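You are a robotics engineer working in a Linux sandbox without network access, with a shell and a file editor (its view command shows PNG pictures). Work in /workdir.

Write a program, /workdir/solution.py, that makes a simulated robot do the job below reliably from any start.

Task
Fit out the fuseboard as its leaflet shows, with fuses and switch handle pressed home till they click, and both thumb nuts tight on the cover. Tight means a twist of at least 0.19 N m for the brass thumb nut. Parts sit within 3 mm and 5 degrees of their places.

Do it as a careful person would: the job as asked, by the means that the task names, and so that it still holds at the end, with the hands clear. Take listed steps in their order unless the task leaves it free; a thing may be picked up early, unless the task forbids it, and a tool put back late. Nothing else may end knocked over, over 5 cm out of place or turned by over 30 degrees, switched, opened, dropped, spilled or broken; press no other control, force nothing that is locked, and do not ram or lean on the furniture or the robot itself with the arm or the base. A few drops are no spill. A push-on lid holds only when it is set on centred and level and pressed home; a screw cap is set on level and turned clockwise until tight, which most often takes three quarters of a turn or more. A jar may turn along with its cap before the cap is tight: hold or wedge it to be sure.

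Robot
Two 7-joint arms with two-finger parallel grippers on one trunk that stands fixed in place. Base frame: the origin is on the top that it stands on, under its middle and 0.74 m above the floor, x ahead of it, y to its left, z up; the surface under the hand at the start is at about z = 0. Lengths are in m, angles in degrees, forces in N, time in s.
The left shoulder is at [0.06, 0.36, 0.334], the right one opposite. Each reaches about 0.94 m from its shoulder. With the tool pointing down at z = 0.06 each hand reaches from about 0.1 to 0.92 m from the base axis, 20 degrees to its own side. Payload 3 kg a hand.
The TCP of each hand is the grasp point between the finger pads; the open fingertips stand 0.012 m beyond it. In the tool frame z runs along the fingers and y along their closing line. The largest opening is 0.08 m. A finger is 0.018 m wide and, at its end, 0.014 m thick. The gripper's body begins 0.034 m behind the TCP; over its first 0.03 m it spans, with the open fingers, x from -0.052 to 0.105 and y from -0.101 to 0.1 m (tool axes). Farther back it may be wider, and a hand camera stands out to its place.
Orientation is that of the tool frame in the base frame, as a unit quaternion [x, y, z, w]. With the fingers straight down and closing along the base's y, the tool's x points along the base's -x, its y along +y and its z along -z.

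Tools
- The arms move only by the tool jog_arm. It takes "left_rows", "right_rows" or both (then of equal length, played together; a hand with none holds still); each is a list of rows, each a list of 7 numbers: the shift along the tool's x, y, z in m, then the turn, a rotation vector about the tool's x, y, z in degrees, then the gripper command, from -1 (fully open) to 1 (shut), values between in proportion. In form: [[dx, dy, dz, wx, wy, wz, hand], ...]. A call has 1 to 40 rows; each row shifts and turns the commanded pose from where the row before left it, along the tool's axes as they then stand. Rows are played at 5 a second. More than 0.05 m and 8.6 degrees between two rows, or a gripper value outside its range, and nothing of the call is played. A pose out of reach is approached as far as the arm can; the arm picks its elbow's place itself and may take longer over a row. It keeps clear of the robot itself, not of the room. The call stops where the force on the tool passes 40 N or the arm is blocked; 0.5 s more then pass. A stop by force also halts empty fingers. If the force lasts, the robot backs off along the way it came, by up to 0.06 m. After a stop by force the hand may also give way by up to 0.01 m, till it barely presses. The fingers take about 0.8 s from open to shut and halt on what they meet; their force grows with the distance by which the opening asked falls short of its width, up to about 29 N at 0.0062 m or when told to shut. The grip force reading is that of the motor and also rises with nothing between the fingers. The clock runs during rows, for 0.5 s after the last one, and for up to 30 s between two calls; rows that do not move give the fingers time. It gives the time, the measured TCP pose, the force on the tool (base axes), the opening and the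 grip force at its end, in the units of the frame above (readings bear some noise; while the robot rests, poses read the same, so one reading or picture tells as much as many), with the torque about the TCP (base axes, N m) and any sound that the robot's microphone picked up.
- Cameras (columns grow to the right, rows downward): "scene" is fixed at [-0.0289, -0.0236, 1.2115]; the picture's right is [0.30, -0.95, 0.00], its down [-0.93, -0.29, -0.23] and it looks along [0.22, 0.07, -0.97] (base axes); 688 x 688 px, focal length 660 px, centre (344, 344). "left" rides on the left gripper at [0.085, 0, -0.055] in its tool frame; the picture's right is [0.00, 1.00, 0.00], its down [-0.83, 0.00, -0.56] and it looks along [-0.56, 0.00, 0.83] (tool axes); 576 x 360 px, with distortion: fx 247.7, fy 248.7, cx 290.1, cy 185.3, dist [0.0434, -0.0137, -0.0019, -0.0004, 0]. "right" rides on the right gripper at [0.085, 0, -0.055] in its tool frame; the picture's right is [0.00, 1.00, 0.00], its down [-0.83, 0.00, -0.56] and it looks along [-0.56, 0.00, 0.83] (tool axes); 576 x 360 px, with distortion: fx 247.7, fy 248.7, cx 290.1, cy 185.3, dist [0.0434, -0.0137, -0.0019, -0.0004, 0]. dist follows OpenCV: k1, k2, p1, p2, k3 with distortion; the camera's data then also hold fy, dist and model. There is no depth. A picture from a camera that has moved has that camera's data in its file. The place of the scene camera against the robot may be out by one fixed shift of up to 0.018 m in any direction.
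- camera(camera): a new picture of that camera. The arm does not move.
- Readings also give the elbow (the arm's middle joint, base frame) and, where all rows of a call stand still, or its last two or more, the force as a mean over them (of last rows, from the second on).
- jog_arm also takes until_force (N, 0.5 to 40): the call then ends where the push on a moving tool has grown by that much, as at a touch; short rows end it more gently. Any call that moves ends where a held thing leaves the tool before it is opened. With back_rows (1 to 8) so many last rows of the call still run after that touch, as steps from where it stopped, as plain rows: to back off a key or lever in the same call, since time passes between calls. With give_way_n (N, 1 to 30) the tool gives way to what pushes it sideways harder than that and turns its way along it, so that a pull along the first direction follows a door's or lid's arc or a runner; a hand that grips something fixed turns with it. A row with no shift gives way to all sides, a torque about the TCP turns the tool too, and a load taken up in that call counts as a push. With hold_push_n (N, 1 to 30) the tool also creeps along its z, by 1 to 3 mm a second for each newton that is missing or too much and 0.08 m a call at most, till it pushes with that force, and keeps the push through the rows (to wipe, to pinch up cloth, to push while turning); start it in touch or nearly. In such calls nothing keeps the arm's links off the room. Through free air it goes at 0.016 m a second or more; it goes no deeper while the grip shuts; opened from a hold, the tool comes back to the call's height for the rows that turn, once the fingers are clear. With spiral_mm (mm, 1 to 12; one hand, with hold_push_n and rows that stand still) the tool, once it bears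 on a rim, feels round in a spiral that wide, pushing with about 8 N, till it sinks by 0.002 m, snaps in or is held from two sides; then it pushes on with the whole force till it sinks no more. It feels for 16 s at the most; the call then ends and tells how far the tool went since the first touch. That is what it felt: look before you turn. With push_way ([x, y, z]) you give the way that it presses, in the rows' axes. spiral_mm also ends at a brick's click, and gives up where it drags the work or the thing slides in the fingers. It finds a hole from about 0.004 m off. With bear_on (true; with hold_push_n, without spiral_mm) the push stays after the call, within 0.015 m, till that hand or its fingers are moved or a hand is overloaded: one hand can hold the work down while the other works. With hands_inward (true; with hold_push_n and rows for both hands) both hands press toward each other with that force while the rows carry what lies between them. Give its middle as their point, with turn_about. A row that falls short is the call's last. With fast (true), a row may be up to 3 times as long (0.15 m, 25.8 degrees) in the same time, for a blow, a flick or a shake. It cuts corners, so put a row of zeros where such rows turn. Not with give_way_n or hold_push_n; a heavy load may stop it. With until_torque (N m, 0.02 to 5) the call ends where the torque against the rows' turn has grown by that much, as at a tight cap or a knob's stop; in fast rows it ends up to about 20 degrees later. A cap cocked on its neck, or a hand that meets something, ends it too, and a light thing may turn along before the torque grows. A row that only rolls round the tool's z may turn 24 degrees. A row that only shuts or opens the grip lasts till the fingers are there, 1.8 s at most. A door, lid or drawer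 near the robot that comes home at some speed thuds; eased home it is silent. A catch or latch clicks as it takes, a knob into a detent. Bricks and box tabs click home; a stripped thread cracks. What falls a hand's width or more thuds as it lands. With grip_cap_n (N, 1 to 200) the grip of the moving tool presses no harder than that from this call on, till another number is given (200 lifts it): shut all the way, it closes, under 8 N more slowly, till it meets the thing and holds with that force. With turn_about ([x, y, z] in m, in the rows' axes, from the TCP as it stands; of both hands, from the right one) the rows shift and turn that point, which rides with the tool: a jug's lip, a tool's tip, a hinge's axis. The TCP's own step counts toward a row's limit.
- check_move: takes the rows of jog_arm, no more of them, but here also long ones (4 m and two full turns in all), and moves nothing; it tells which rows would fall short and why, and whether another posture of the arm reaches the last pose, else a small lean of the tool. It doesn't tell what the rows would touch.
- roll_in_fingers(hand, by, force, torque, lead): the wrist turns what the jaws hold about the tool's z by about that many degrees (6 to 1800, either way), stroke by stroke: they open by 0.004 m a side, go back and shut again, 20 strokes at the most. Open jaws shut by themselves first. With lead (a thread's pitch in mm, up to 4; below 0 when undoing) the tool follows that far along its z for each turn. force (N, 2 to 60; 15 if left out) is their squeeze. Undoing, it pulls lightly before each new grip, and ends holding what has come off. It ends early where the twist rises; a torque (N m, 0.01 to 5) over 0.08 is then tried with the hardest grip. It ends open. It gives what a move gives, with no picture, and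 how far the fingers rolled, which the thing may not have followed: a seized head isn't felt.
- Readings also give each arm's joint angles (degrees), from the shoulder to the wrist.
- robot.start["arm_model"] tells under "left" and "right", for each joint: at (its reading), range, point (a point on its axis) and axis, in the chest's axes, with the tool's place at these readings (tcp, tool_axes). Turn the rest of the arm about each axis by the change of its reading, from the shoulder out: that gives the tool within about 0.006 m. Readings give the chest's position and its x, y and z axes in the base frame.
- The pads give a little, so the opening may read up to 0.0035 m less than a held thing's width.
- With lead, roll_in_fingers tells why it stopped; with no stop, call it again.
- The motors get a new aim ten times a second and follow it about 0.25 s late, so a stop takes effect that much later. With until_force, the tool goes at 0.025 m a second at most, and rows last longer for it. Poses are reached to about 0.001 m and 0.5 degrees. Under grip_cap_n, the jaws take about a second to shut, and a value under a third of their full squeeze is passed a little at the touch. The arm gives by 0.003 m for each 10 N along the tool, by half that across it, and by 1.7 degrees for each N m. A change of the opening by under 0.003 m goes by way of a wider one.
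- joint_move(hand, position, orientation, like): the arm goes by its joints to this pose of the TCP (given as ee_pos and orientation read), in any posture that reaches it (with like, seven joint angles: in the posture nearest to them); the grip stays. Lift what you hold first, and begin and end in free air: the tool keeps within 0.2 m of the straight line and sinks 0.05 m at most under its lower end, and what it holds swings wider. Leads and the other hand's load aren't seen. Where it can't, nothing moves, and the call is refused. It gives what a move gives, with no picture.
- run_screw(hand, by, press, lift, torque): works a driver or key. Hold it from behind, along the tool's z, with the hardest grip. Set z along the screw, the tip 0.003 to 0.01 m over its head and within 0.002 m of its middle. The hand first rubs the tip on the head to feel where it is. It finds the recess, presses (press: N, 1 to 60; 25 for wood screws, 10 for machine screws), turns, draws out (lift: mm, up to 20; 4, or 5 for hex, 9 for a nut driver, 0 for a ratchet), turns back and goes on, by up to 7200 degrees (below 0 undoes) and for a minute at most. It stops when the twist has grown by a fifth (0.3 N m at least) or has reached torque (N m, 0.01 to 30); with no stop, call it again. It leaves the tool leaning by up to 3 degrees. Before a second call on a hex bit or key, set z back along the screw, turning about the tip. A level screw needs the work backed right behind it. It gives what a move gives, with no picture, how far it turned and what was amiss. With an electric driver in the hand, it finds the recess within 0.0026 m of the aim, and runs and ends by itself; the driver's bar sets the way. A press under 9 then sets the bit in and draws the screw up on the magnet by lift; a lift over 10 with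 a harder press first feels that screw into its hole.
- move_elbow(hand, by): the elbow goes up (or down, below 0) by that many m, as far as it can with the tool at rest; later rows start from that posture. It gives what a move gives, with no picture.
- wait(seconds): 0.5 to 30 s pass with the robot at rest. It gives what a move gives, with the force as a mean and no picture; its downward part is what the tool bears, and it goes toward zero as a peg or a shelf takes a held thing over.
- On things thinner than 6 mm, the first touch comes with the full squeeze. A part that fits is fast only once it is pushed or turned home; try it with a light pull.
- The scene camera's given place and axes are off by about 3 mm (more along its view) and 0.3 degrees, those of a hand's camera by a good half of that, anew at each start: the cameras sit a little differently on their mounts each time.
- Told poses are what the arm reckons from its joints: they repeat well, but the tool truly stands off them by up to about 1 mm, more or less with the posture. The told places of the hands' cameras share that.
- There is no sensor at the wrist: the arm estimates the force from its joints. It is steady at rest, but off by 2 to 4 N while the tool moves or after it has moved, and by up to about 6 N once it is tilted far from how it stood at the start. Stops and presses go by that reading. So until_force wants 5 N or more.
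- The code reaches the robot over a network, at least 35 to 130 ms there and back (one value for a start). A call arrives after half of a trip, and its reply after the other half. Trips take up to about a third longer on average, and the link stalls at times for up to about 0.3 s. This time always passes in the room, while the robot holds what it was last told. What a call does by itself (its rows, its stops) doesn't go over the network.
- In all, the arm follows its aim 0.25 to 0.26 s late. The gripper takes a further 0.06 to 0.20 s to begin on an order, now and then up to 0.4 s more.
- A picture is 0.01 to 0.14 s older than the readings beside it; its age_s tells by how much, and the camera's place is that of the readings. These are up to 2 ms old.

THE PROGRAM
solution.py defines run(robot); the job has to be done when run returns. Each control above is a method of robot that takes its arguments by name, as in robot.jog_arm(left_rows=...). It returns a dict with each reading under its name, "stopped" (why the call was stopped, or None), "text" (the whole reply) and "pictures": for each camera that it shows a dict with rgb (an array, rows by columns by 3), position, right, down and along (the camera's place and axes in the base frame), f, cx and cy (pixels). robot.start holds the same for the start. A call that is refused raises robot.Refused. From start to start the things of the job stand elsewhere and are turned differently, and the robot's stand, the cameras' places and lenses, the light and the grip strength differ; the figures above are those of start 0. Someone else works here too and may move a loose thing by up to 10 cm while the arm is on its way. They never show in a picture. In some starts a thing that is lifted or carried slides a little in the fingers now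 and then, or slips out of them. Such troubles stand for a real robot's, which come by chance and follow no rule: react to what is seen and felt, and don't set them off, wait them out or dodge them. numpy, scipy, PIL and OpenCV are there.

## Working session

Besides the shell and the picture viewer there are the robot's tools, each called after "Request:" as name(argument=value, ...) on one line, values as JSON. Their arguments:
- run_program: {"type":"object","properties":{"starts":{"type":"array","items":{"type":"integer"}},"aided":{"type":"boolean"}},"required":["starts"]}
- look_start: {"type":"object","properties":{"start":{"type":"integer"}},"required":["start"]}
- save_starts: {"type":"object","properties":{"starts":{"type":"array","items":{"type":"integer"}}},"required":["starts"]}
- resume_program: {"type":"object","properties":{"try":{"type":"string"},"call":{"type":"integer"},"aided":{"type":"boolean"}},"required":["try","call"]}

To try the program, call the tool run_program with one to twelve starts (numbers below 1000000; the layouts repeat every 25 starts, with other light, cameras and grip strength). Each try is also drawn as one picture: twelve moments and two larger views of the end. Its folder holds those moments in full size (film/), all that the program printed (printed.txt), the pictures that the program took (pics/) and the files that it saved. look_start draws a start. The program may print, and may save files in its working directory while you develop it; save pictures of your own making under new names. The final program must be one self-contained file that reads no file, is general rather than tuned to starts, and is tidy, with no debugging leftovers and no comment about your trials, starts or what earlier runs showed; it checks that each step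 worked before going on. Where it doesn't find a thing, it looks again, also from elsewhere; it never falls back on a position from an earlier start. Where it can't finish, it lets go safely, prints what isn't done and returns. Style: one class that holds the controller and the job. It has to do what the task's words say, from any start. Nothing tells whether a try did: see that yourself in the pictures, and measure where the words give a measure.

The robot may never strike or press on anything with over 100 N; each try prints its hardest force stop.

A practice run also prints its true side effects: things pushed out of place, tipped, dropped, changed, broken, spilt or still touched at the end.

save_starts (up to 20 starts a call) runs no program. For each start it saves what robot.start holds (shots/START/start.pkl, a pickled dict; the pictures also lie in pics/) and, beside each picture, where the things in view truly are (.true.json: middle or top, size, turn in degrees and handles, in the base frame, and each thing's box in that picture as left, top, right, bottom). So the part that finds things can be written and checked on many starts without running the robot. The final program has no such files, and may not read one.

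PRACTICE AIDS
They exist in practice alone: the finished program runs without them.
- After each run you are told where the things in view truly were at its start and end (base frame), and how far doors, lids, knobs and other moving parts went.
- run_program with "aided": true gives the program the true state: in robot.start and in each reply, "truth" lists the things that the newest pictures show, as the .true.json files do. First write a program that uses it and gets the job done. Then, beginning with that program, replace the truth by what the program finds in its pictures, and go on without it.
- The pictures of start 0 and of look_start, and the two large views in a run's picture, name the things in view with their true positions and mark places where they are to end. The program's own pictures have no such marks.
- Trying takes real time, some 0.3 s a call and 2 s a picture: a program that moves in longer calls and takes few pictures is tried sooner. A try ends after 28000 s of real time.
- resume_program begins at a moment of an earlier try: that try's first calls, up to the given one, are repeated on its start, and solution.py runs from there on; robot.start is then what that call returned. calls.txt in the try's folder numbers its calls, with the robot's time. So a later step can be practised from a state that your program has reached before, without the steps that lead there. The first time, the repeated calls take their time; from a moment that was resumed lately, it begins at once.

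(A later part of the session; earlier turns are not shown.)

```bash
cd /workdir && cat src/e_class.py | sed -n 1,420p
```

```text
# ---------------------------------------------------------------- the job

# The steps in the leaflet's order: the kind of part, and where along the board it goes (mm).
STEPS = {**{f"the {kind} of way {way}": (kind, x) for kind in ("shield", "carrier") for way, x in enumerate(WAYS, 1)},
         "the switch handle": ("handle", 130.0), "the cover": ("cover", np.mean(STUDS)),
         "the first thumb nut": ("nut", STUDS[0]), "the second thumb nut": ("nut", STUDS[1])}
# Shields and carriers have the colours that the board's label gives for their ways.
OWN_PAINTS = {"handle": "orange", "cover": "brown", "nut": "brass"}
# Where each part's foot sits on the board, how far above that it may first touch (mm), and whether it clicks.
SEATS = {"shield": (58.5, 13, False), "carrier": (63.7, 11, True), "handle": (70.5, 10.5, True),
         "cover": (58.5, 61, False), "nut": (114.3, 5, False)}
# Spots on the left half of the table to look down on, and for each new search a set of its own.
SURVEYS = [[(0.14, 0.66), (0.38, 0.52), (0.44, 0.2), (0.2, 0.08)],
           [(0.0, 0.62), (0.35, 0.76), (0.58, 0.55), (0.33, 0.34), (0.55, 0.12), (0.1, 0.12), (0.3, 0.0)]]
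UNSEEN = np.array([box((-100, 900), (-1200, 1200), (0, 270))])
HOVER_HEIGHT = 0.185
# How far the arm gives under each newton when it presses down.
GIVE = 0.45 * MM
PITCHES = sorted({0.0, *np.outer([1, -1], [10, 20, 28, 33, 40, 48, 52, 56]).ravel()}, key=abs)
# Turning a nut: the height of the TCP, the opening between strokes, the squeeze (N), the degrees that run it
# down to the cover, and the twist to be felt at the end (N m).
NUT_GRIP, NUT_OPENING, NUT_SQUEEZE, NUT_TURNS, NUT_TWIST = 0.1245, 0.034, 32, 2150, 0.21


def seat_for(kind, x):
    return shift(x * MM, 0, SEATS[kind][0] * MM)


class Fitter:
    """Drives the two arms and does the job."""

    def __init__(self, robot):
        self.robot, self.readings, self.clicked = robot, robot.start, False
        chest = np.array(robot.start["chest position"])
        self.arms = {hand: arm_chain(robot.start["arm_model"][hand], chest) for hand in HANDS}
        self.mounts = {hand: SimpleNamespace(shifts=[], error=np.eye(4), table=np.full(3, 135.0)) for hand in HANDS}
        self.aims = {hand: self.tool(hand) for hand in HANDS}
        self.openings = dict.fromkeys(HANDS, 0.08)
        self.loads = dict.fromkeys(HANDS)
        self.parked = {hand: self.parking(hand) for hand in HANDS}
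        self.things, self.to_do, self.colours, self.unseen, self.table = [], dict(STEPS), {}, UNSEEN, None
        self.failed, self.memo, self.least_board_match = [], {}, FAINT_MATCH
        self.board, self.cover = self.add("board"), self.add("cover", OWN_PAINTS["cover"])
        self.add("rest")
        self.add("leaflet")

    def add(self, kind, paint=None):
        self.things.append(SimpleNamespace(kind=kind, paint=paint, shape=SHAPES[kind], pose=None, seat=None,
                                           hold=None, surface=None, last=None, score=0.0))
        return self.things[-1]

    def paint_for(self, kind, x):
        return OWN_PAINTS.get(kind) or self.colours[x]

    def lose(self, thing, near):
        thing.pose, thing.seat, thing.hold, thing.last = None, None, None, near

    def known(self, *left_out):
        return [thing for thing in self.things if thing.pose is not None and not any(thing is o for o in left_out)]

    # ---- the robot's state

    def note(self, reply):
        """Keeps a reply's readings, and whether a part has clicked home and not popped out again since."""
        self.readings = reply
        for sound in str(reply.get("heard")).replace(",", " ").split():
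            self.clicked = {"snap": True, "pop": False}.get(sound, self.clicked)
        return not reply["stopped"]

    def tool(self, hand):
        rotation = Rotation.from_quat(self.readings[hand + "_orientation"]).as_matrix()
        return frame(rotation, self.readings[hand + "_ee_pos"])

    def posture(self, hand):
        return np.radians(self.readings[hand + "_joint angles"])

    def width(self, hand):
        return self.readings[hand + "_width"]

    def holding(self, hand):
        return self.loads[hand] is not None and self.width(hand) > 0.006

    def load_boxes(self, hand):
        load = self.loads[hand]
        return NOTHING if load is None else moved(load.hold, load.shape.boxes)

    def arm_boxes(self, hand, posture):
        arm = self.arms[hand]
        return np.concatenate([link_boxes(arm, posture[None])[0],
                               moved(tool_poses(arm, posture[None])[0], hand_boxes(self.width(hand)))])

    def body_boxes(self):
        return np.concatenate([MAST] + [arm.base for arm in self.arms.values()])

    # ---- short moves

    def command(self, hand):
        return float(np.clip(1 - self.openings[hand] / 0.04, -1, 1))

    def jog(self, hand, rows, end, **options):
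        """Plays rows that should bring the tool to an end pose; False where it was stopped or fell short."""
        arrived = all(self.note(self.robot.jog_arm(**{hand + "_rows": rows[first:first + 40]}, **options))
                      for first in range(0, len(rows), 40))
        give = 0.005 + 0.0006 * np.linalg.norm(self.readings[hand + "_wrist_force"])
        arrived = arrived and apart(self.tool(hand), end) < give and angle(self.tool(hand), end) < 6
        self.aims[hand] = end if arrived else self.tool(hand)
        return arrived

    def glide(self, hand, *poses, step=0.03, **options):
        """Moves the tool through the poses in straight lines."""
        return self.jog(hand, *jog_rows([self.aims[hand], *poses], step, self.command(hand)), **options)

    def roll(self, hand, opening, middle, degrees):
        """Sets the fingers, then turns the tool about its own axis till it stands so far clockwise of a middle pose."""
        self.openings[hand], by = opening, degrees - heading(inverse(middle) @ self.aims[hand])
        count = int(abs(by) / 24) + 1
        steps = [0] + [round(by / count, 1)] * count + [0, 0]
        rows = [[0] * 5 + [step, self.command(hand)] for step in steps]
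        return self.jog(hand, rows, self.aims[hand] @ turn("z", sum(steps)))

    def grip(self, hand, opening):
        self.openings[hand] = min(opening, 0.08)
        self.note(self.robot.jog_arm(**{hand + "_rows": [[0] * 6 + [self.command(hand)]]}))

    def in_reach(self, hand, poses):
        rows, _ = jog_rows([self.aims[hand], *poses], 0.03, self.command(hand))
        return "every row is in reach" in self.robot.check_move(**{hand + "_rows": rows[:40]})["text"]

    # ---- long moves

    def obstacles(self, hand, *left_out, other_parked=True):
        other = HANDS[hand == "left"]
        other_arm = self.arm_boxes(other, self.parked[other] if other_parked else self.posture(other))
        return np.concatenate([boxes_of(self.known(*left_out)), self.unseen, TABLE, grown(MAST, 3 * MM),
                               grown(other_arm, KEEP_OFF / 2), grown(self.arms[other].base, KEEP_OFF)])

    def room(self, hand, postures, opening, load, obstacles):
        """How far the arm, the hand and its load stay from everything, for each posture."""
        arm, gripper = self.arms[hand], hand_boxes(opening)
        tools, links = tool_poses(arm, postures), link_boxes(arm, postures)[:, 3:]
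        gaps = [clearance(moved(tools, gripper), obstacles), clearance(links, obstacles) - 5 * MM,
                own_clearance(arm, postures, gripper)]
        if len(load):
            bare = np.concatenate([grown(obstacles, -KEEP_OFF / 2), self.body_boxes(), arm.links[:1]])
            gaps.append(clearance(moved(tools, load), bare))
        return np.min(gaps, axis=0)

    def postures_for(self, hand, pose, opening, load, obstacles, margin):
        """The clear postures that reach a pose, the easiest first."""
        arm = self.arms[hand]
        if np.linalg.norm(pose[:3, 3] - arm.point[1]) > 0.95:
            return []
        postures, reached = solve_postures(arm, pose, seed_postures(arm, pose))
        postures = postures[reached & (self.room(hand, postures, opening, load, obstacles) > margin)]
        return list(postures[np.argsort(awkwardness(arm, postures))])

    def rest_posture(self, hand, toward, roll=REST_POSTURE[6]):
        x, y = np.array(toward[:2]) - self.arms[hand].point[0, :2]
        return np.array([np.arctan2(y, x) * self.arms[hand].axis[0, 2], *REST_POSTURE[1:6], roll])

    def parking(self, hand, point=None):
        """A posture out to the arm's side; given a point, the shoulder is turned and leant out of its way too."""
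        posture = self.rest_posture(hand, (0.12, 2 * self.arms[hand].point[0, 1]))
        if point is not None:
            toward = self.rest_posture(hand, point)[0] - posture[0]
            swing = (toward + np.pi / 2) % np.pi - np.pi / 2
            tilt = -0.2 * np.sign(np.cos(toward - swing))
            shoulder = np.clip(posture[0] + swing, -2.7, 2.7)
            posture[:6] = shoulder, tilt, posture[0] - shoulder, 2.15 - tilt * np.cos(swing), 0, 1.55
        return posture

    def route(self, hand, goal):
        """Postures between which the arm can go straight, by its joints, to the goal; None if there are none."""
        start, arm = self.posture(hand), self.arms[hand]
        setting = self.width(hand), self.load_boxes(hand), self.obstacles(hand, other_parked=False)
        a, b = (self.rest_posture(hand, tool_poses(arm, end[None])[0, :3, 3], end[6]) for end in (start, goal))
        ahead = self.rest_posture(hand, (1, arm.point[0, 1]), (start[6] + goal[6]) / 2)
        for margin, vias in product((0.018, 0.008), (
                [], [(start + goal) / 3 + (a + b) / 6], [(a + b) / 2], [a], [b], [a, b], [ahead], [a, ahead, b])):
            path = [start, *vias, goal]
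            legs = (self.room(hand, np.linspace(p, q, 32), *setting) for p, q in zip(path, path[1:]))
            if all(gaps.min() > min(margin, gaps[0] - 2 * MM, max(gaps[-1] - 2 * MM, 0)) for gaps in legs):
                return path
        return None

    def swing_to(self, hand, posture, tool):
        """Goes by the joints; gives whether the arm got there, or None where the robot refuses."""
        try:
            arrived = self.note(self.robot.joint_move(
                hand=hand, position=tool[:3, 3].tolist(), like=np.degrees(posture).tolist(),
                orientation=Rotation.from_matrix(tool[:3, :3]).as_quat().tolist()))
        except self.robot.Refused:
            return None
        self.aims[hand] = tool if arrived else self.tool(hand)
        return arrived

    def travel(self, hand, goal):
        """Takes the arm to a posture; False where it found no way, was stopped or lost its load.

        Near the other arm the robot refuses joint moves sooner than rows, so short stretches there are jogged.
        """
        if self.tool(hand)[2, 3] < HOVER_HEIGHT - 0.02:
            self.glide(hand, raised(self.aims[hand], HOVER_HEIGHT - self.aims[hand][2, 3]), until_force=15)
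        path = self.route(hand, goal)
        if path is None:
            return False
        legs = [(start, end) for start, end in zip(path, path[1:]) if abs(end - start).max() > 0.01]
        while legs:
            start, end = legs.pop(0)
            tools = tool_poses(self.arms[hand], np.linspace(start, end, 21))
            points = tools[:, :3, 3]
            swerve = np.linalg.norm(points - np.linspace(points[0], points[-1], 21), axis=1).max()
            straight = swerve < 0.16 and points[:, 2].min() > points[[0, -1], 2].min() - 0.04
            arrived = self.swing_to(hand, end, tools[-1]) if straight else None
            if arrived is None and abs(end - start).max() > 0.35:
                legs[:0] = [(start, (start + end) / 2), ((start + end) / 2, end)]
            elif arrived is None:
                arrived = self.in_reach(hand, tools[10::10]) and self.glide(hand, *tools[10::10])
            if arrived is not None and not arrived:
                return False
        return True

    def is_parked(self, hand):
        return abs(self.posture(hand) - self.parked[hand])[:6].max() < 0.25

    def park(self, hand):
        return self.is_parked(hand) or self.travel(hand, self.parked[hand])

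    def make_way_for(self, hand):
        other = HANDS[hand == "left"]
        if not (self.park(other) or self.park(hand) and self.park(other)):
            raise RuntimeError(f"the {other} arm can't get out of the way")

    # ---- looking

    def view_from(self, hand, picture):
        other = HANDS[hand == "left"]
        screens = [moved(self.tool(hand), hand_boxes(self.width(hand))[:4]), self.body_boxes(),
                   self.arm_boxes(hand, self.posture(hand))[:5], self.arm_boxes(other, self.posture(other))]
        return make_view(picture, self.tool(hand), self.mounts[hand], np.concatenate(screens))

    def look(self, hand):
        return self.view_from(hand, self.robot.camera(camera=hand)["pictures"][hand])

    def look_from(self, hand, poses):
        """A list with the view from the first of these tool poses that the hand gets to, or an empty one."""
        self.make_way_for(hand)
        setting = self.width(hand), self.load_boxes(hand), self.obstacles(hand)
        for pose in poses:
            for posture in self.postures_for(hand, pose, *setting, 0.012)[:1]:
                if self.travel(hand, posture):
                    return [self.look(hand)]
        return []

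    def look_down(self, hand, spot, distance, swing=0.0):
        x, y = np.array(spot[:2]) - self.arms[hand].point[0, :2]
        facing = np.degrees(np.arctan2(y, x)) + swing
        return self.look_from(hand, [aim_camera((*spot[:2], 0), distance + farther, facing, pitch)
                                     for farther, pitch in ((0, 34), (0, 50), (0.08, 34), (0, 15), (0.1, 0))])

    def look_round(self, spots, swing=0.0):
        views = []
        for hand, side in zip(HANDS, (1, -1)):
            self.grip(hand, 0.0)
            for x, y in spots:
                views += self.look_down(hand, (x, y * side), 0.42, swing * side)
            views += self.look_from(hand, [aim_camera((0.68, 0.1 * side, 0.1), 0.52, -15 * side, -10)])
        return views

    def look_at_board(self, hand):
        views = []
        for yaw in heading(self.board.pose) + np.array([0, 180]):
            views += self.look_from(hand, [aim_camera(centre_of(self.board), distance, yaw + aside, pitch) for
                                           aside in (0, 45, -45) for distance, pitch in ((0.24, 0), (0.3, 30))])
        return views

    def move_board(self, pose):
        """Takes over a measured pose of the board, as far as it can have moved on the table."""
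        self.board.pose = shift(*pose[:2, 3]) @ turn("z", heading(pose))
        for thing in self.things:
            if thing.seat is not None:
                thing.pose = self.board.pose @ thing.seat

    def find_large(self, views, thing):
        """Finds the board, the cover, the rest or the leaflet in pictures taken from high up."""
        score, pose = sweep(views, thing.kind)
        if score > LEAST_SWEEP[thing.kind]:
            thing.pose = fit_edges(views, thing.shape, pose, [10, 10, 0.01, 0.01, 0.01, 4], NOTHING, (6, 5, 4, 3, 2))
            if thing is self.board:
                self.move_board(thing.pose)

    def calibrate(self, views):
        """Fits the cameras' mounts together with the board and the small parts."""
        things = [thing for thing in self.known() if thing is self.board or thing.kind not in PATCHES]
        bodies = [(thing.shape, thing.pose, [5, 5, 0.01, 0.01, 0.01, 4], boxes_of(self.known(thing, self.cover)))
                  for thing in things]
        for thing, pose in zip(things, fit_together(views, bodies, (5, 4, 3, 3, 2, 2), [1.5, 1.5, 2.5, 0.3, 0.3, 0.3])):
            thing.pose = pose

    def observe(self, views):
        """Checks the loose things that these pictures show against them, and looks for those that are missing."""
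        eyes, doubtful, faint = np.array([view.told[:3, 3] for view in views]), [], []
        for thing in self.known():
            if thing.paint and thing.seat is None:
                screens, before = boxes_of(self.known(thing, self.cover)), thing.pose
                near = np.linalg.norm(eyes - centre_of(thing), axis=1).min() < (0.33 if len(views) == 1 else 0.7)
                if near and agreement(views, thing, thing.pose, screens)[1] > (0.15 if thing is self.cover else 0.5):
                    thing.score, thing.pose = settle(views, thing, thing.pose, screens)
                    if thing.score < (FAINT_MATCH if thing is self.cover else SURE_MATCH):
                        doubtful.append((thing.score, thing, thing.pose))
                        faint += [(thing, before)] if thing.score > FAINT_MATCH else []
                        self.lose(thing, centre_of(thing, before))
        missing = [thing for thing in self.things if thing.pose is None and thing.hold is None]
        find_parts(views, [thing for thing in missing if thing.kind not in PATCHES], self.known(), doubtful)
        for thing, before in faint:
            if thing.pose is None and clearance(moved(before, thing.shape.boxes), boxes_of(self.known())) > -8 * MM:
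                thing.pose = before
        for thing in missing:
            if thing.kind in PATCHES and len(views) > 1:
                self.find_large(views, thing)

    def survey(self):
        """Finds everything, calibrates the cameras and reads the ways' colours off the board's label."""
        views = [self.view_from(hand, self.robot.start["pictures"][hand]) for hand in HANDS]
        for spots in SURVEYS:
            views += self.look_round(spots)
            self.observe(views)
            if len(self.known()) == len(self.things):
                break
        if self.board.pose is None:
            raise RuntimeError("the fuseboard is nowhere to be seen")
        self.unseen = UNSEEN.copy()
        self.unseen[0, :4] = raised(UNSEEN[0, :4], -0.2)
        self.calibrate(views)
        for hand in HANDS[::-1]:
            views += self.look_at_board(hand)
        self.calibrate(views)
        order = read_label(views, self.board)
        if order is None:
            raise RuntimeError("the fuseboard's label can't be read")
        self.colours = dict(zip(WAYS, order))
        for kind, x in STEPS.values():
            if kind != "cover":
                self.add(kind, self.paint_for(kind, x))
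        self.observe(views)
        if any(thing.pose is None for thing in self.things):
            views += self.look_round(SURVEYS[1], 40)
            self.observe(views)
        self.calibrate(views)
        self.table = ConvexHull(np.vstack([apply(thing.pose, thing.shape.corners)[:, :2] for thing in self.known()]))
        self.unseen = NOTHING

    def search(self, wanted):
        """Looks for lost things round the places where they were last, then everywhere till a wanted one is found."""
        for thing in self.things:
            if thing.pose is None and thing.last is not None:
                hand = HANDS[int(thing.last[1] < 0)]
                self.grip(hand, 0.0)
                views = [view for swing in (-50, 50) for view in self.look_down(hand, thing.last, 0.38, swing)]
                self.observe(views or [self.look(hand)])
                thing.last = None
        for spots, swing in zip(SURVEYS * 2, (0, 0, 60, -60)):
            if any(thing.pose is not None for thing in wanted):
                return
            self.observe(self.look_round(spots, swing))
        if all(thing.pose is None for thing in wanted):
            raise RuntimeError(f"no {wanted[0].paint} {wanted[0].kind} is to be seen")

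    # ---- planning

    def hovers(self, low, height):
        """Poses at this height above a low one: straight back or up, else away from the nearer base and tilted."""
        outward = min(((low[:3, 3] - arm.point[0]) * [1, 1, 0] for arm in self.arms.values()), key=np.linalg.norm)
        backward = np.array([0, 0, 1]) - low[:3, 2]
        yield shift(*backward / backward[2] * height) @ low
        yield raised(low, height)
        for aside, (out, tilt) in product((0, 50, -50), ((0.06, 0), (0.12, 0), (0.04, 20), (0.1, 30))):
            way = turn("z", aside)[:3, :3] @ unit(outward)
            tilted = Rotation.from_rotvec(np.cross([0, 0, 1], way) * np.radians(tilt)).as_matrix()
            yield frame(tilted @ low[:3, :3], low[:3, 3] + way * out + [0, 0, height])

    def descent(self, hand, pose, rise, opening, load, obstacles):
        """A way down to a tool pose, straight for the last rise: the hover above it, and what it all costs."""
        if any(hand == other and apart(pose, missed) < 0.02 and angle(pose, missed) < 7
               for other, missed in self.failed):
            return None
        arm, low = self.arms[hand], raised(pose, rise)
        hanging = (pose[2, 3] - moved(pose, load)[:, 2, 3] + load[:, 4, 2]).max(initial=0.012)
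        height = max(HOVER_HEIGHT, 0.14 + hanging, low[2, 3] + 0.03) - low[2, 3]

        def follow(posture, start, end, carried):
            postures, reached = solve_postures(arm, between(start, end, np.linspace(0, 1, 7)),
                                               np.tile(posture, (7, 1)), 20)
            smooth = reached.all() and abs(np.diff(postures, axis=0)).max() < 0.4
            gaps = self.room(hand, postures, opening, carried, obstacles) if smooth else np.zeros(1)
            return postures, gaps

        for posture in self.postures_for(hand, pose, opening, NOTHING, obstacles, 2 * MM)[:2]:
            lower, gaps = follow(posture, pose, low, NOTHING)
            for style, hover in enumerate(self.hovers(low, height) if gaps.min() > 2 * MM else ()):
                upper, gaps = follow(lower[-1], low, hover, load)
                if gaps.min() > 2 * MM and gaps[-1] > 0.012:
                    cost = 0.5 * awkwardness(arm, np.vstack([lower, upper])).max() + 0.1 * min(style, 4)
                    return SimpleNamespace(pose=pose, low=low, hover=hover, posture=upper[-1], lowest=lower[0], cost=cost)
        return None

    def remembered(self, key, pose, work_out):
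        """Saves working out the same thing twice within one round of planning."""
        key = (key, *pose[:3].round(4).ravel())
        if key not in self.memo:
            self.memo[key] = work_out()
        return self.memo[key]

    def free_grasps(self, thing, pose, pitch, makeshift, around):
        """The grasps on a thing that leave room for the hand, with the best few tool poses of each."""
        grasps = []
        for grasp in grasps_on(thing.shape, pose, pitch, makeshift):
            tight, roomy = (crowding(clearance(moved(grasp.tools, hand_boxes(grasp.span + gap)), around, 0.01)) + cost
```

```bash
cd /workdir && cat src/e_class.py | sed -n 420,895p
```

```text
            tight, roomy = (crowding(clearance(moved(grasp.tools, hand_boxes(grasp.span + gap)), around, 0.01)) + cost
                            for gap, cost in ((0.005, 0.7), (0.011, 0)))
            costs = grasp.costs + np.minimum(tight, roomy) + abs(pitch) / 20
            few = np.argsort(costs)[:min(40, np.isfinite(costs).sum())]
            if len(few):
                grasp.openings = grasp.span + np.where(tight < roomy, 0.005, 0.011)[few]
                grasp.tools, grasp.holds, grasp.costs = grasp.tools[few], grasp.holds[few], costs[few]
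                grasps.append(grasp)
        return grasps

    def plan(self, thing, pose, targets, rise, most_slant, makeshift=False):
        """The cheapest way to take a thing from a pose to one of the targets: hand, grasp and both descents."""
        bases = [grown(arm.base, KEEP_OFF) for arm in self.arms.values()]
        around = np.concatenate([boxes_of(self.known(thing)), TABLE, grown(MAST, 3 * MM), *bases])
        obstacles = {hand: self.obstacles(hand, thing) for hand in HANDS}
        best = hopeless = SimpleNamespace(cost=np.inf)

        def way_down(hand, tool, height, opening, hold):
            load = moved(hold, thing.shape.boxes)
            return self.remembered((hand, opening), tool, lambda: self.descent(
                hand, tool, height, opening, load, obstacles[hand])) or hopeless

        for pitch in PITCHES:
            if abs(pitch) / 20 + 0.5 > best.cost:
                break
            options = []
            for grasp, target in product(self.remembered((pitch, makeshift, id(thing)), pose, lambda: self.free_grasps(
                    thing, pose, pitch, makeshift, around)), targets):
                places = target @ inverse(grasp.holds)
                slant = 180 - lean(places[0])
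                if slant < most_slant and grasp.costs[0] + 0.3 < best.cost:
                    gaps = clearance(moved(places, hand_boxes(grasp.width + 0.011)), around, 0.01)
                    costs = grasp.costs + crowding(gaps) + (slant / 45) ** 2
                    options.append((costs.min(), grasp, costs.argmin(), target))
            for (cost, grasp, k, target), hand in product(sorted(options, key=lambda option: option[0]), HANDS):
                cost += 0.3 * self.is_parked(hand)
                if cost + 0.3 < best.cost:
                    hold = grasp.holds[k]
                    pick = way_down(hand, grasp.tools[k], 0.04, grasp.openings[k], hold)
                    if cost + pick.cost + 0.15 < best.cost:
                        cost += pick.cost + way_down(hand, target @ inverse(hold), rise, grasp.width + 0.011, hold).cost
                        if cost < best.cost:
                            best = SimpleNamespace(cost=cost, hand=hand, pick=pick, hold=hold, width=grasp.width,
                                                   span=grasp.span, opening=grasp.openings[k], target=target)
        return None if best is hopeless else best

    def targets_at(self, thing, seat):
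        """The poses in which a thing fits a seat on the board."""
        spins = [turn("z", spin) for spin in np.arange(0.0, 360, thing.shape.spin or 30)]
        if thing.kind == "shield":
            spins += [spin @ thing.shape.rests[0] @ shift(z=thing.shape.size[2]) @ UPSIDE_DOWN for spin in spins]
        return self.board.pose @ seat @ np.array(spins)

    def plan_to_seat(self, thing, pose, seat, most_slant=30):
        return self.plan(thing, pose, self.targets_at(thing, seat), (SEATS[thing.kind][1] + 8) * MM, most_slant)

    def free_spots(self, thing, near):
        """Places on the table with room round them, the handiest first."""
        spots = np.mgrid[0.1:0.7:0.025, -0.7:0.7:0.025].reshape(2, -1).T
        spots = spots[(spots @ self.table.equations[:, :2].T + self.table.equations[:, 2]).max(1) < 0]
        around = np.concatenate([boxes_of(self.known(thing)), self.body_boxes()])
        column = np.array([box((0, 0), (0, 0), (10, 30))])
        gaps = clearance(moved(shift(*spots.T), column), around, 0.13) - thing.shape.size[:2].min() / 2
        reach = np.array([np.linalg.norm(spots - arm.point[0, :2], axis=1) for arm in self.arms.values()])
        costs = (-12 * gaps + 6 * np.maximum(0.36 - reach, 0).sum(0) + 2 * np.maximum(reach - 0.65, 0).sum(0)
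                 + np.linalg.norm(spots - near[:2], axis=1))
        chosen = []
        for k in np.argsort(costs):
            if gaps[k] > 0.035 and all(np.linalg.norm(spots[k] - spot) > 0.07 for spot in chosen + [near[:2]]):
                chosen.append(spots[k])
        return chosen[:10]

    def targets_on(self, thing, spot, rest):
        """The poses in which a thing can lie at a spot in this way without touching anything."""
        middle = shift(*-centre_of(thing, rest)[:2]) @ rest
        targets = shift(*spot) @ turn("z", np.arange(0.0, 360, 30)) @ middle
        return targets[clearance(moved(targets, thing.shape.boxes), boxes_of(self.known(thing))) > 0.015]

    def plan_righting(self, thing, pose, seat, spots):
        """A move to one of the spots that turns a thing more nearly upright; if upright, it can be seated from there."""
        flat = thing.kind == "shield" and lean(pose) > 135
        for rest, spot in product(thing.shape.rests + thing.shape.tilts, spots):
            if lean(rest) < 1 or lean(rest) < lean(pose) - 45 and not flat:
                plan = self.plan(thing, pose, self.targets_on(thing, spot, rest), 0.03, 68, makeshift=lean(pose) > 135)
                if plan and (lean(rest) > 1 or self.plan_to_seat(thing, plan.target, seat)):
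                    return plan
        return None

    def plan_shifting(self, thing, pose, seat, spots):
        """A move, by any grasp that will do, to a spot where a thing lies as before but can be got at."""
        rest = shift(z=-apply(pose, thing.shape.corners)[:, 2].min()) @ pose
        for spot in spots:
            targets = list(self.targets_on(thing, spot, rest))
            for _ in range(4):
                plan = self.plan(thing, pose, targets, 0.03, 68, makeshift=True)
                if plan is None:
                    break
                if self.plan_to_seat(thing, plan.target, seat) or self.plan_righting(thing, plan.target, seat, [spot]):
                    return plan
                targets = [target for target in targets if angle(target, plan.target) > 40]
        return None

    def plan_next_move(self, things, seat, stages=range(4)):
        """One of the things and a plan for it: straight to the seat if there is a good one, else by way of the table."""
        for stage, thing in product(stages, things):
            for hand, arm in self.arms.items():
                if np.linalg.norm((centre_of(thing) - arm.point[0])[:2]) < 0.28:
                    self.parked[hand] = self.parking(hand, centre_of(thing))
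            self.memo.clear()
            if stage in (0, 3):
                plan = self.plan_to_seat(thing, thing.pose, seat, 45 if stage else 30)
            else:
                planner = self.plan_righting if stage == 1 else self.plan_shifting
                plan = planner(thing, thing.pose, seat, self.free_spots(thing, centre_of(thing)))
            if plan:
                plan.thing, plan.direct = thing, stage in (0, 3)
                return plan
        return None

    def way_to(self, hand, targets, rise):
        """Carries the load to a hover above the handiest of the targets; gives that descent, or None."""
        thing, ways = self.loads[hand], []
        opening, obstacles = self.width(hand) + 0.011, self.obstacles(hand)
        places = targets @ inverse(thing.hold)
        for target, place, cost in zip(targets, places, crowding(
                clearance(moved(places, hand_boxes(opening)), obstacles, 0.01) + 0.5 * MM)):
            way = np.isfinite(cost) and lean(place) > 110 and self.descent(
                hand, place, rise, opening, self.load_boxes(hand), obstacles)
            if way:
                way.target, way.cost = target, way.cost + cost + 0.1 * abs(way.posture - self.posture(hand)).max()
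                ways.append(way)
        for way in sorted(ways, key=lambda way: way.cost):
            if self.travel(hand, way.posture) and self.in_reach(hand, [way.low, way.pose]):
                return way
            if not self.holding(hand):
                break
            self.failed.append((hand, way.pose))
        return None

    # ---- handling

    def fetch(self, thing, plan):
        """Picks a thing up; False where it has been moved, is out of reach or isn't in the fingers."""
        hand, pick, planned = plan.hand, plan.pick, thing.pose
        self.make_way_for(hand)
        self.grip(hand, plan.opening)
        self.failed.append((hand, pick.pose))
        if not (self.travel(hand, pick.posture) and self.in_reach(hand, [pick.low, pick.pose])):
            return False
        for height in (0.04, 0.0):
            self.observe([self.look(hand)])
            if thing.pose is None or apart(thing.pose, planned) > 0.008 or angle(thing.pose, planned) > 10:
                break
            grasp = thing.pose @ inverse(planned) @ pick.pose
            if clearance(moved(grasp, hand_boxes(plan.opening)), boxes_of(self.known(thing))) < 1 * MM:
                break
            self.glide(hand, raised(grasp, height), **({} if height else {"step": 0.005, "until_force": 9}))
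            if apart(self.tool(hand), raised(grasp, height)) > 2.5 * MM:
                break
        else:
            self.grip(hand, 0.0)
            if plan.width - 4 * MM < self.width(hand) < plan.width + 2 * MM:
                self.failed.pop()
                self.take_up(hand, thing, grasp @ plan.hold)
                self.glide(hand, raised(grasp, 0.02), step=0.015)
                self.glide(hand, raised(grasp, 0.04), pick.hover)
                return self.holding(hand)
            self.grip(hand, plan.opening)
            self.lose(thing, centre_of(thing))
        self.withdraw(hand, pick)
        return False

    def take_up(self, hand, thing, pose):
        """Notes how a thing that the fingers have just closed on sits in them, and how it looks there."""
        view = self.look(hand)
        thing.hold = fit_hold(view, thing.shape, inverse(view.tool) @ pose)
        thing.surface = surface_of(view, thing.shape, view.tool @ thing.hold)
        thing.pose, thing.last, self.loads[hand] = None, None, thing

    def withdraw(self, hand, way):
        aim = self.aims[hand]
        self.glide(hand, raised(aim, max(0, way.low[2, 3] - aim[2, 3])), way.hover)

    def release(self, hand):
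        """Takes the load off the fingers and opens them."""
        self.glide(hand, self.tool(hand))
        self.grip(hand, self.width(hand) + 0.012)
        self.forget_load(hand)

    def forget_load(self, hand):
        if self.loads[hand] is not None:
            self.loads[hand].hold = self.loads[hand] = None

    def measure_load(self, hand):
        """Measures how the load sits in the fingers now, and gives the picture."""
        view, thing = self.look(hand), self.loads[hand]
        slide, thing.score = slide_in_fingers(view, thing)
        if not np.allclose(slide, np.eye(4)):
            thing.hold = fit_hold(view, thing.shape, slide @ thing.hold)
        view.screens = np.concatenate([view.screens, moved(self.tool(hand), self.load_boxes(hand))])
        return view

    def measure_board(self, view):
        """The board's pose as this picture has it, with the arm's own error; None where it doesn't seem to be there.

        The cover hides the board while it is in the hand; the last measure holds then.
        """
        if self.cover.hold is not None:
            return self.board.pose
        board, screens = self.board, boxes_of(self.known(self.board, self.cover))
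        pose = fit_edges([view], board.shape, board.pose, [1.5, 1.5, 1, 0.15, 0.15, 0.4], screens, (5, 4, 3, 2, 2))
        board.score = edge_match(view, outline(view, board.shape, pose, screens))
        return pose if board.score > self.least_board_match and abs(pose[2, 3]) < 4 * MM else None

    def set_down(self, hand, targets):
        """Stands the load on the table at one of the targets; False where it is still in the fingers."""
        thing = self.loads[hand]
        way = self.way_to(hand, targets, 0.03)
        if way is None:
            return not self.holding(hand)
        for height in (0.03, -0.5 * MM):
            self.measure_load(hand)
            self.glide(hand, raised(way.target @ inverse(thing.hold), height),
                       **({} if height > 0 else {"step": 0.003, "until_force": 8}))
            if not self.holding(hand):
                self.withdraw(hand, way)
                return True
        self.release(hand)
        thing.pose = way.target
        self.glide(hand, raised(self.aims[hand], 0.04), step=0.01)
        self.glide(hand, way.hover)
        self.observe([self.look(hand)])
        return True

    def put_aside(self, hand):
        """Stands the load on any free spot, as nearly the way it hangs as it can lie."""
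        thing = self.loads[hand]
        hanging = self.tool(hand) @ thing.hold
        for rest in sorted(thing.shape.rests, key=lambda rest: -rest[2, :3] @ hanging[2, :3]):
            for spot in self.free_spots(thing, hanging[:3, 3]):
                if self.set_down(hand, self.targets_on(thing, spot, rest)):
                    return
        raise RuntimeError(f"there is no place to put the {thing.kind} down")

    def feel_for_seat(self, hand, force):
        """Lets the robot feel round with the load till it sinks, and then push it down with this force."""
        self.note(self.robot.jog_arm(**{hand + "_rows": [[0] * 6 + [self.command(hand)]] * 3}, hold_push_n=force,
                                     spiral_mm=3, push_way=(-self.tool(hand)[2, :3]).tolist()))
        self.aims[hand] = self.tool(hand)

    def press_home(self, hand, goal, clicks):
        """Lowers the load into its seat, where the tool is at the goal; True once it is home."""
        def offset():
            return ((self.tool(hand) - goal) @ hold)[:3, 3]

        def is_home():
            return self.clicked if clicks else offset()[2] < 1.5 * MM and np.linalg.norm(offset()) < 6 * MM

        hold, self.clicked = self.loads[hand].hold, False
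        self.glide(hand, raised(goal, -1.5 * MM), step=0.003, until_force=7)
        if self.holding(hand) and not is_home() and offset()[2] > (4.5 if clicks else 2.5) * MM:
            self.feel_for_seat(hand, 18 if clicks else 9)
        for force in (13, 19, 25, 28) if clicks else (10,):
            if self.holding(hand) and not is_home() and np.linalg.norm(offset()) < 6 * MM:
                self.glide(hand, shift(*offset()) @ raised(goal, -force * GIVE), step=0.002)
        return self.holding(hand) and is_home()

    def insert(self, hand, seat):
        """Fits the load into its seat and lets go of it; False where that didn't come off."""
        thing = self.loads[hand]
        _, entry, clicks = SEATS[thing.kind]
        way = self.way_to(hand, self.targets_at(thing, seat), (entry + 8) * MM)
        if way is None:
            return False
        fitted = inverse(self.board.pose) @ way.target
        for attempt in range(5):
            if not self.holding(hand):
                break
            board = self.measure_board(self.measure_load(hand))
            if board is None:
                break
            self.move_board(board)
            goal = board @ fitted @ inverse(thing.hold)
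            if clearance(moved(goal, hand_boxes(self.width(hand))), boxes_of(self.known())) < 0.5 * MM:
                break
            if attempt == 0:
                self.glide(hand, raised(goal, min(0.07, self.aims[hand][2, 3] - goal[2, 3])),
                           raised(goal, (entry + 8) * MM), step=0.02)
            elif self.glide(hand, raised(goal, (entry + 2) * MM)) and self.press_home(hand, goal, clicks):
                self.release(hand)
                self.glide(hand, raised(self.aims[hand], 0.045), step=0.015)
                seated = self.is_seated(hand, thing, fitted) and (self.clicked or not clicks)
                thing.seat = fitted if seated else None
                self.withdraw(hand, way)
                return seated
            else:
                self.glide(hand, raised(self.aims[hand], (goal - self.aims[hand])[2, 3] + (entry + 8) * MM), step=0.008)
        self.withdraw(hand, way)
        return False

    def is_seated(self, hand, thing, fitted):
        """Looks whether a thing that was just let go of sits in its place, and notes where it is."""
        view = self.look(hand)
        board = self.measure_board(view)
        expected = (self.board.pose if board is None else board) @ fitted
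        screens = boxes_of(self.known(self.board))
        pose = fit_edges([view], thing.shape, expected, [1.5, 1.5, 1.5, 1.5, 1.5, 1.5 if thing.shape.spin else 0.01],
                         screens, (5, 4, 3, 2, 2))
        thing.score = agreement([view], thing, pose, screens)[0]
        seated = thing.score > 0.15 and apart(pose, expected) < 7 * MM
        thing.pose = self.board.pose @ fitted if seated else pose
        if not seated and thing.score < GOOD_MATCH:
            self.lose(thing, pose[:3, 3])
        return seated

    def find_board_again(self, hand):
        """Looks for the board from high up; if it hasn't moved, poorer pictures of it will do from now on."""
        board, before = self.board, self.board.pose
        self.grip(hand, 0.0)
        views = [view for swing in (-50, 50) for view in self.look_down(hand, centre_of(board), 0.45, swing)]
        if views:
            self.find_large(views, board)
        old, new = (agreement(views, board, pose, NOTHING)[0] for pose in (before, board.pose))
        if new < old + 0.03 or apart(before, board.pose) > 0.15:
            self.move_board(before)
            self.least_board_match *= 0.6

    # ---- the steps

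    def carry_out(self, plan, seat):
        """Fetches a part and seats it or sets it down, as planned; True where it has been seated."""
        hand, thing = plan.hand, plan.thing
        if self.fetch(thing, plan):
            if not plan.direct:
                self.set_down(hand, plan.target[None])
            elif self.insert(hand, seat) or self.holding(hand) and self.insert(hand, seat):
                return True
        if self.holding(hand):
            self.put_aside(hand)
            if plan.direct and self.loads[hand] is None:
                self.find_board_again(hand)
        if self.loads[hand] is not None:
            print(f"The {thing.paint} {thing.kind} slipped out of the fingers.")
            self.forget_load(hand)
            self.lose(thing, self.tool(hand)[:3, 3])
        return False

    def install(self, kind, x):
        """Brings a loose part of the right colour into its seat at x on the board, and gives the part."""
        paint, seat, dead_ends = self.paint_for(kind, x), seat_for(kind, x), 0
        wanted = [thing for thing in self.things if (thing.kind, thing.paint) == (kind, paint) and thing.seat is None]
        self.failed.clear()
        for _ in range(20):
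            self.search(wanted)
            found = [thing for thing in wanted if thing.pose is not None]
            plan = self.plan_next_move(sorted(found, key=lambda thing: lean(thing.pose) > 20), seat)
            if plan is None:
                dead_ends += 1
                if dead_ends == 3:
                    break
                for thing in found:
                    self.lose(thing, centre_of(thing))
                self.failed.clear()
            elif self.carry_out(plan, seat):
                return plan.thing
        raise RuntimeError(f"the {paint} {kind} can't be seated")

    def reach_for_nut(self, nut):
        """Brings a hand above a nut on its stud; gives the hand, its way down and how far it can roll each way."""
        ways, swings = [], np.arange(12.0, 109, 12)
        for hand, yaw in product(HANDS, np.arange(0.0, 360, 30)):
            pose, obstacles = pointing_down((*nut.pose[:2, 3], NUT_GRIP), yaw), self.obstacles(hand, nut)
            way = self.descent(hand, pose, 0.03, NUT_OPENING, NOTHING, obstacles)
            if way:
                rolled = way.lowest + np.radians(np.outer(np.outer(swings, [1, -1]), np.arange(7) == 6))
                low, high = self.arms[hand].limits[6] + [0.3, -0.3]
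                free = (self.room(hand, rolled, NUT_OPENING, NOTHING, obstacles) > 3 * MM)
                free &= (low < rolled[:, 6]) & (rolled[:, 6] < high)
                swing = 12 * np.cumprod(free.reshape(-1, 2).all(1)).sum()
                if swing:
                    ways.append((way.cost + 108 / swing + 0.3 * self.is_parked(hand), hand, way, swing))
        for _, hand, way, swing in sorted(ways, key=lambda entry: entry[0]):
            self.make_way_for(hand)
            self.grip(hand, NUT_OPENING)
            sweep_poses = [way.pose @ turn("z", degrees) for degrees in (-swing, 0, swing)]
            if self.travel(hand, way.posture) and self.in_reach(hand, [way.low, way.pose, *sweep_poses]):
                return hand, way, swing
        raise RuntimeError("a thumb nut is out of reach")

    def feels_tight(self, hand):
        """Shuts the open fingers on the nut and turns it slowly; True where the twist rises to that of a tight nut."""
        self.openings[hand], steps = 0.0, (0, 6, 6, 6, 6)
        rows = [[0] * 5 + [step, self.command(hand)] for step in steps]
        self.jog(hand, rows, self.aims[hand] @ turn("z", sum(steps)), until_torque=NUT_TWIST)
        return "the torque grew" in str(self.readings["stopped"])

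    def tighten(self, nut):
        """Runs a nut down its stud stroke by stroke, till the fingers slip round it and its twist is felt twice."""
        for _ in range(3):
            hand, way, swing = self.reach_for_nut(nut)
            self.glide(hand, way.low)
            board = self.measure_board(self.look(hand))
            if board is not None:
                break
            self.withdraw(hand, way)
            self.find_board_again(hand)
        else:
            raise RuntimeError("the fuseboard can't be made out")
        self.move_board(board)
        middle, felt = frame(way.pose[:3, :3], (*(board @ nut.seat)[:2, 3], NUT_GRIP)), 0
        self.glide(hand, middle, step=0.01, until_force=9, grip_cap_n=NUT_SQUEEZE)
        for turned in np.arange(0, 1.8 * NUT_TURNS, 2 * swing):
            if not self.roll(hand, NUT_OPENING, middle, -swing):
                self.glide(hand, middle @ turn("z", -swing))
            felt += turned > NUT_TURNS and self.feels_tight(hand)
            self.roll(hand, 0.0, middle, swing)
            if abs(self.width(hand) - nut.shape.size[0]) > 4 * MM:
                self.lose(nut, middle[:3, 3])
            if felt == 2 or nut.seat is None:
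                break
        self.roll(hand, NUT_OPENING, middle, 0)
        self.withdraw(hand, way)
        return felt == 2 and nut.seat is not None

    def fasten(self, x):
        """Sets a nut on the stud at x and tightens it; True once it is tight."""
        nut = None
        for _ in range(3):
            if nut is None or nut.seat is None:
                nut = self.install("nut", x)
            if self.tighten(nut):
                return True
        return False

    def free_nuts(self):
        """Shifts to a free spot each nut that couldn't be got at any more with the cover on."""
        seat = seat_for("nut", STUDS[1])
        for nut in [thing for thing in self.things if thing.kind == "nut"]:
            self.failed.clear()
            for _ in range(4):
                self.search([nut])
                lying, self.cover.pose = self.cover.pose, self.board.pose @ seat_for(*STEPS["the cover"])
                hemmed_in = self.plan_next_move([nut], seat) is None
                self.cover.pose = lying
                plan = self.plan_next_move([nut], seat, stages=[2]) if hemmed_in else None
                if plan is None:
                    break
                self.carry_out(plan, seat)

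    def work(self):
        """Does the job step by step; a step stays on the list till it is seen or felt to be done."""
        if not self.colours:
            self.survey()
        for name, (kind, x) in list(self.to_do.items()):
            if kind == "cover":
                self.free_nuts()
            if self.fasten(x) if kind == "nut" else self.install(kind, x):
                del self.to_do[name]

    def stand_clear(self):
        """Puts down whatever is still in the fingers and takes both arms out to the sides."""
        for hand in HANDS:
            if self.holding(hand):
                self.put_aside(hand)
        for hand in HANDS * 2:
            self.park(hand)


def run(robot):
    fitter = Fitter(robot)
    for phase in (fitter.work, fitter.stand_clear):
        try:
            phase()
        except (RuntimeError, robot.Refused) as trouble:
            print(f"Stopped, because {trouble}.")
    print("Not done: " + ", ".join(fitter.to_do) + "." if fitter.to_do else "The fuseboard is fitted out.")
```

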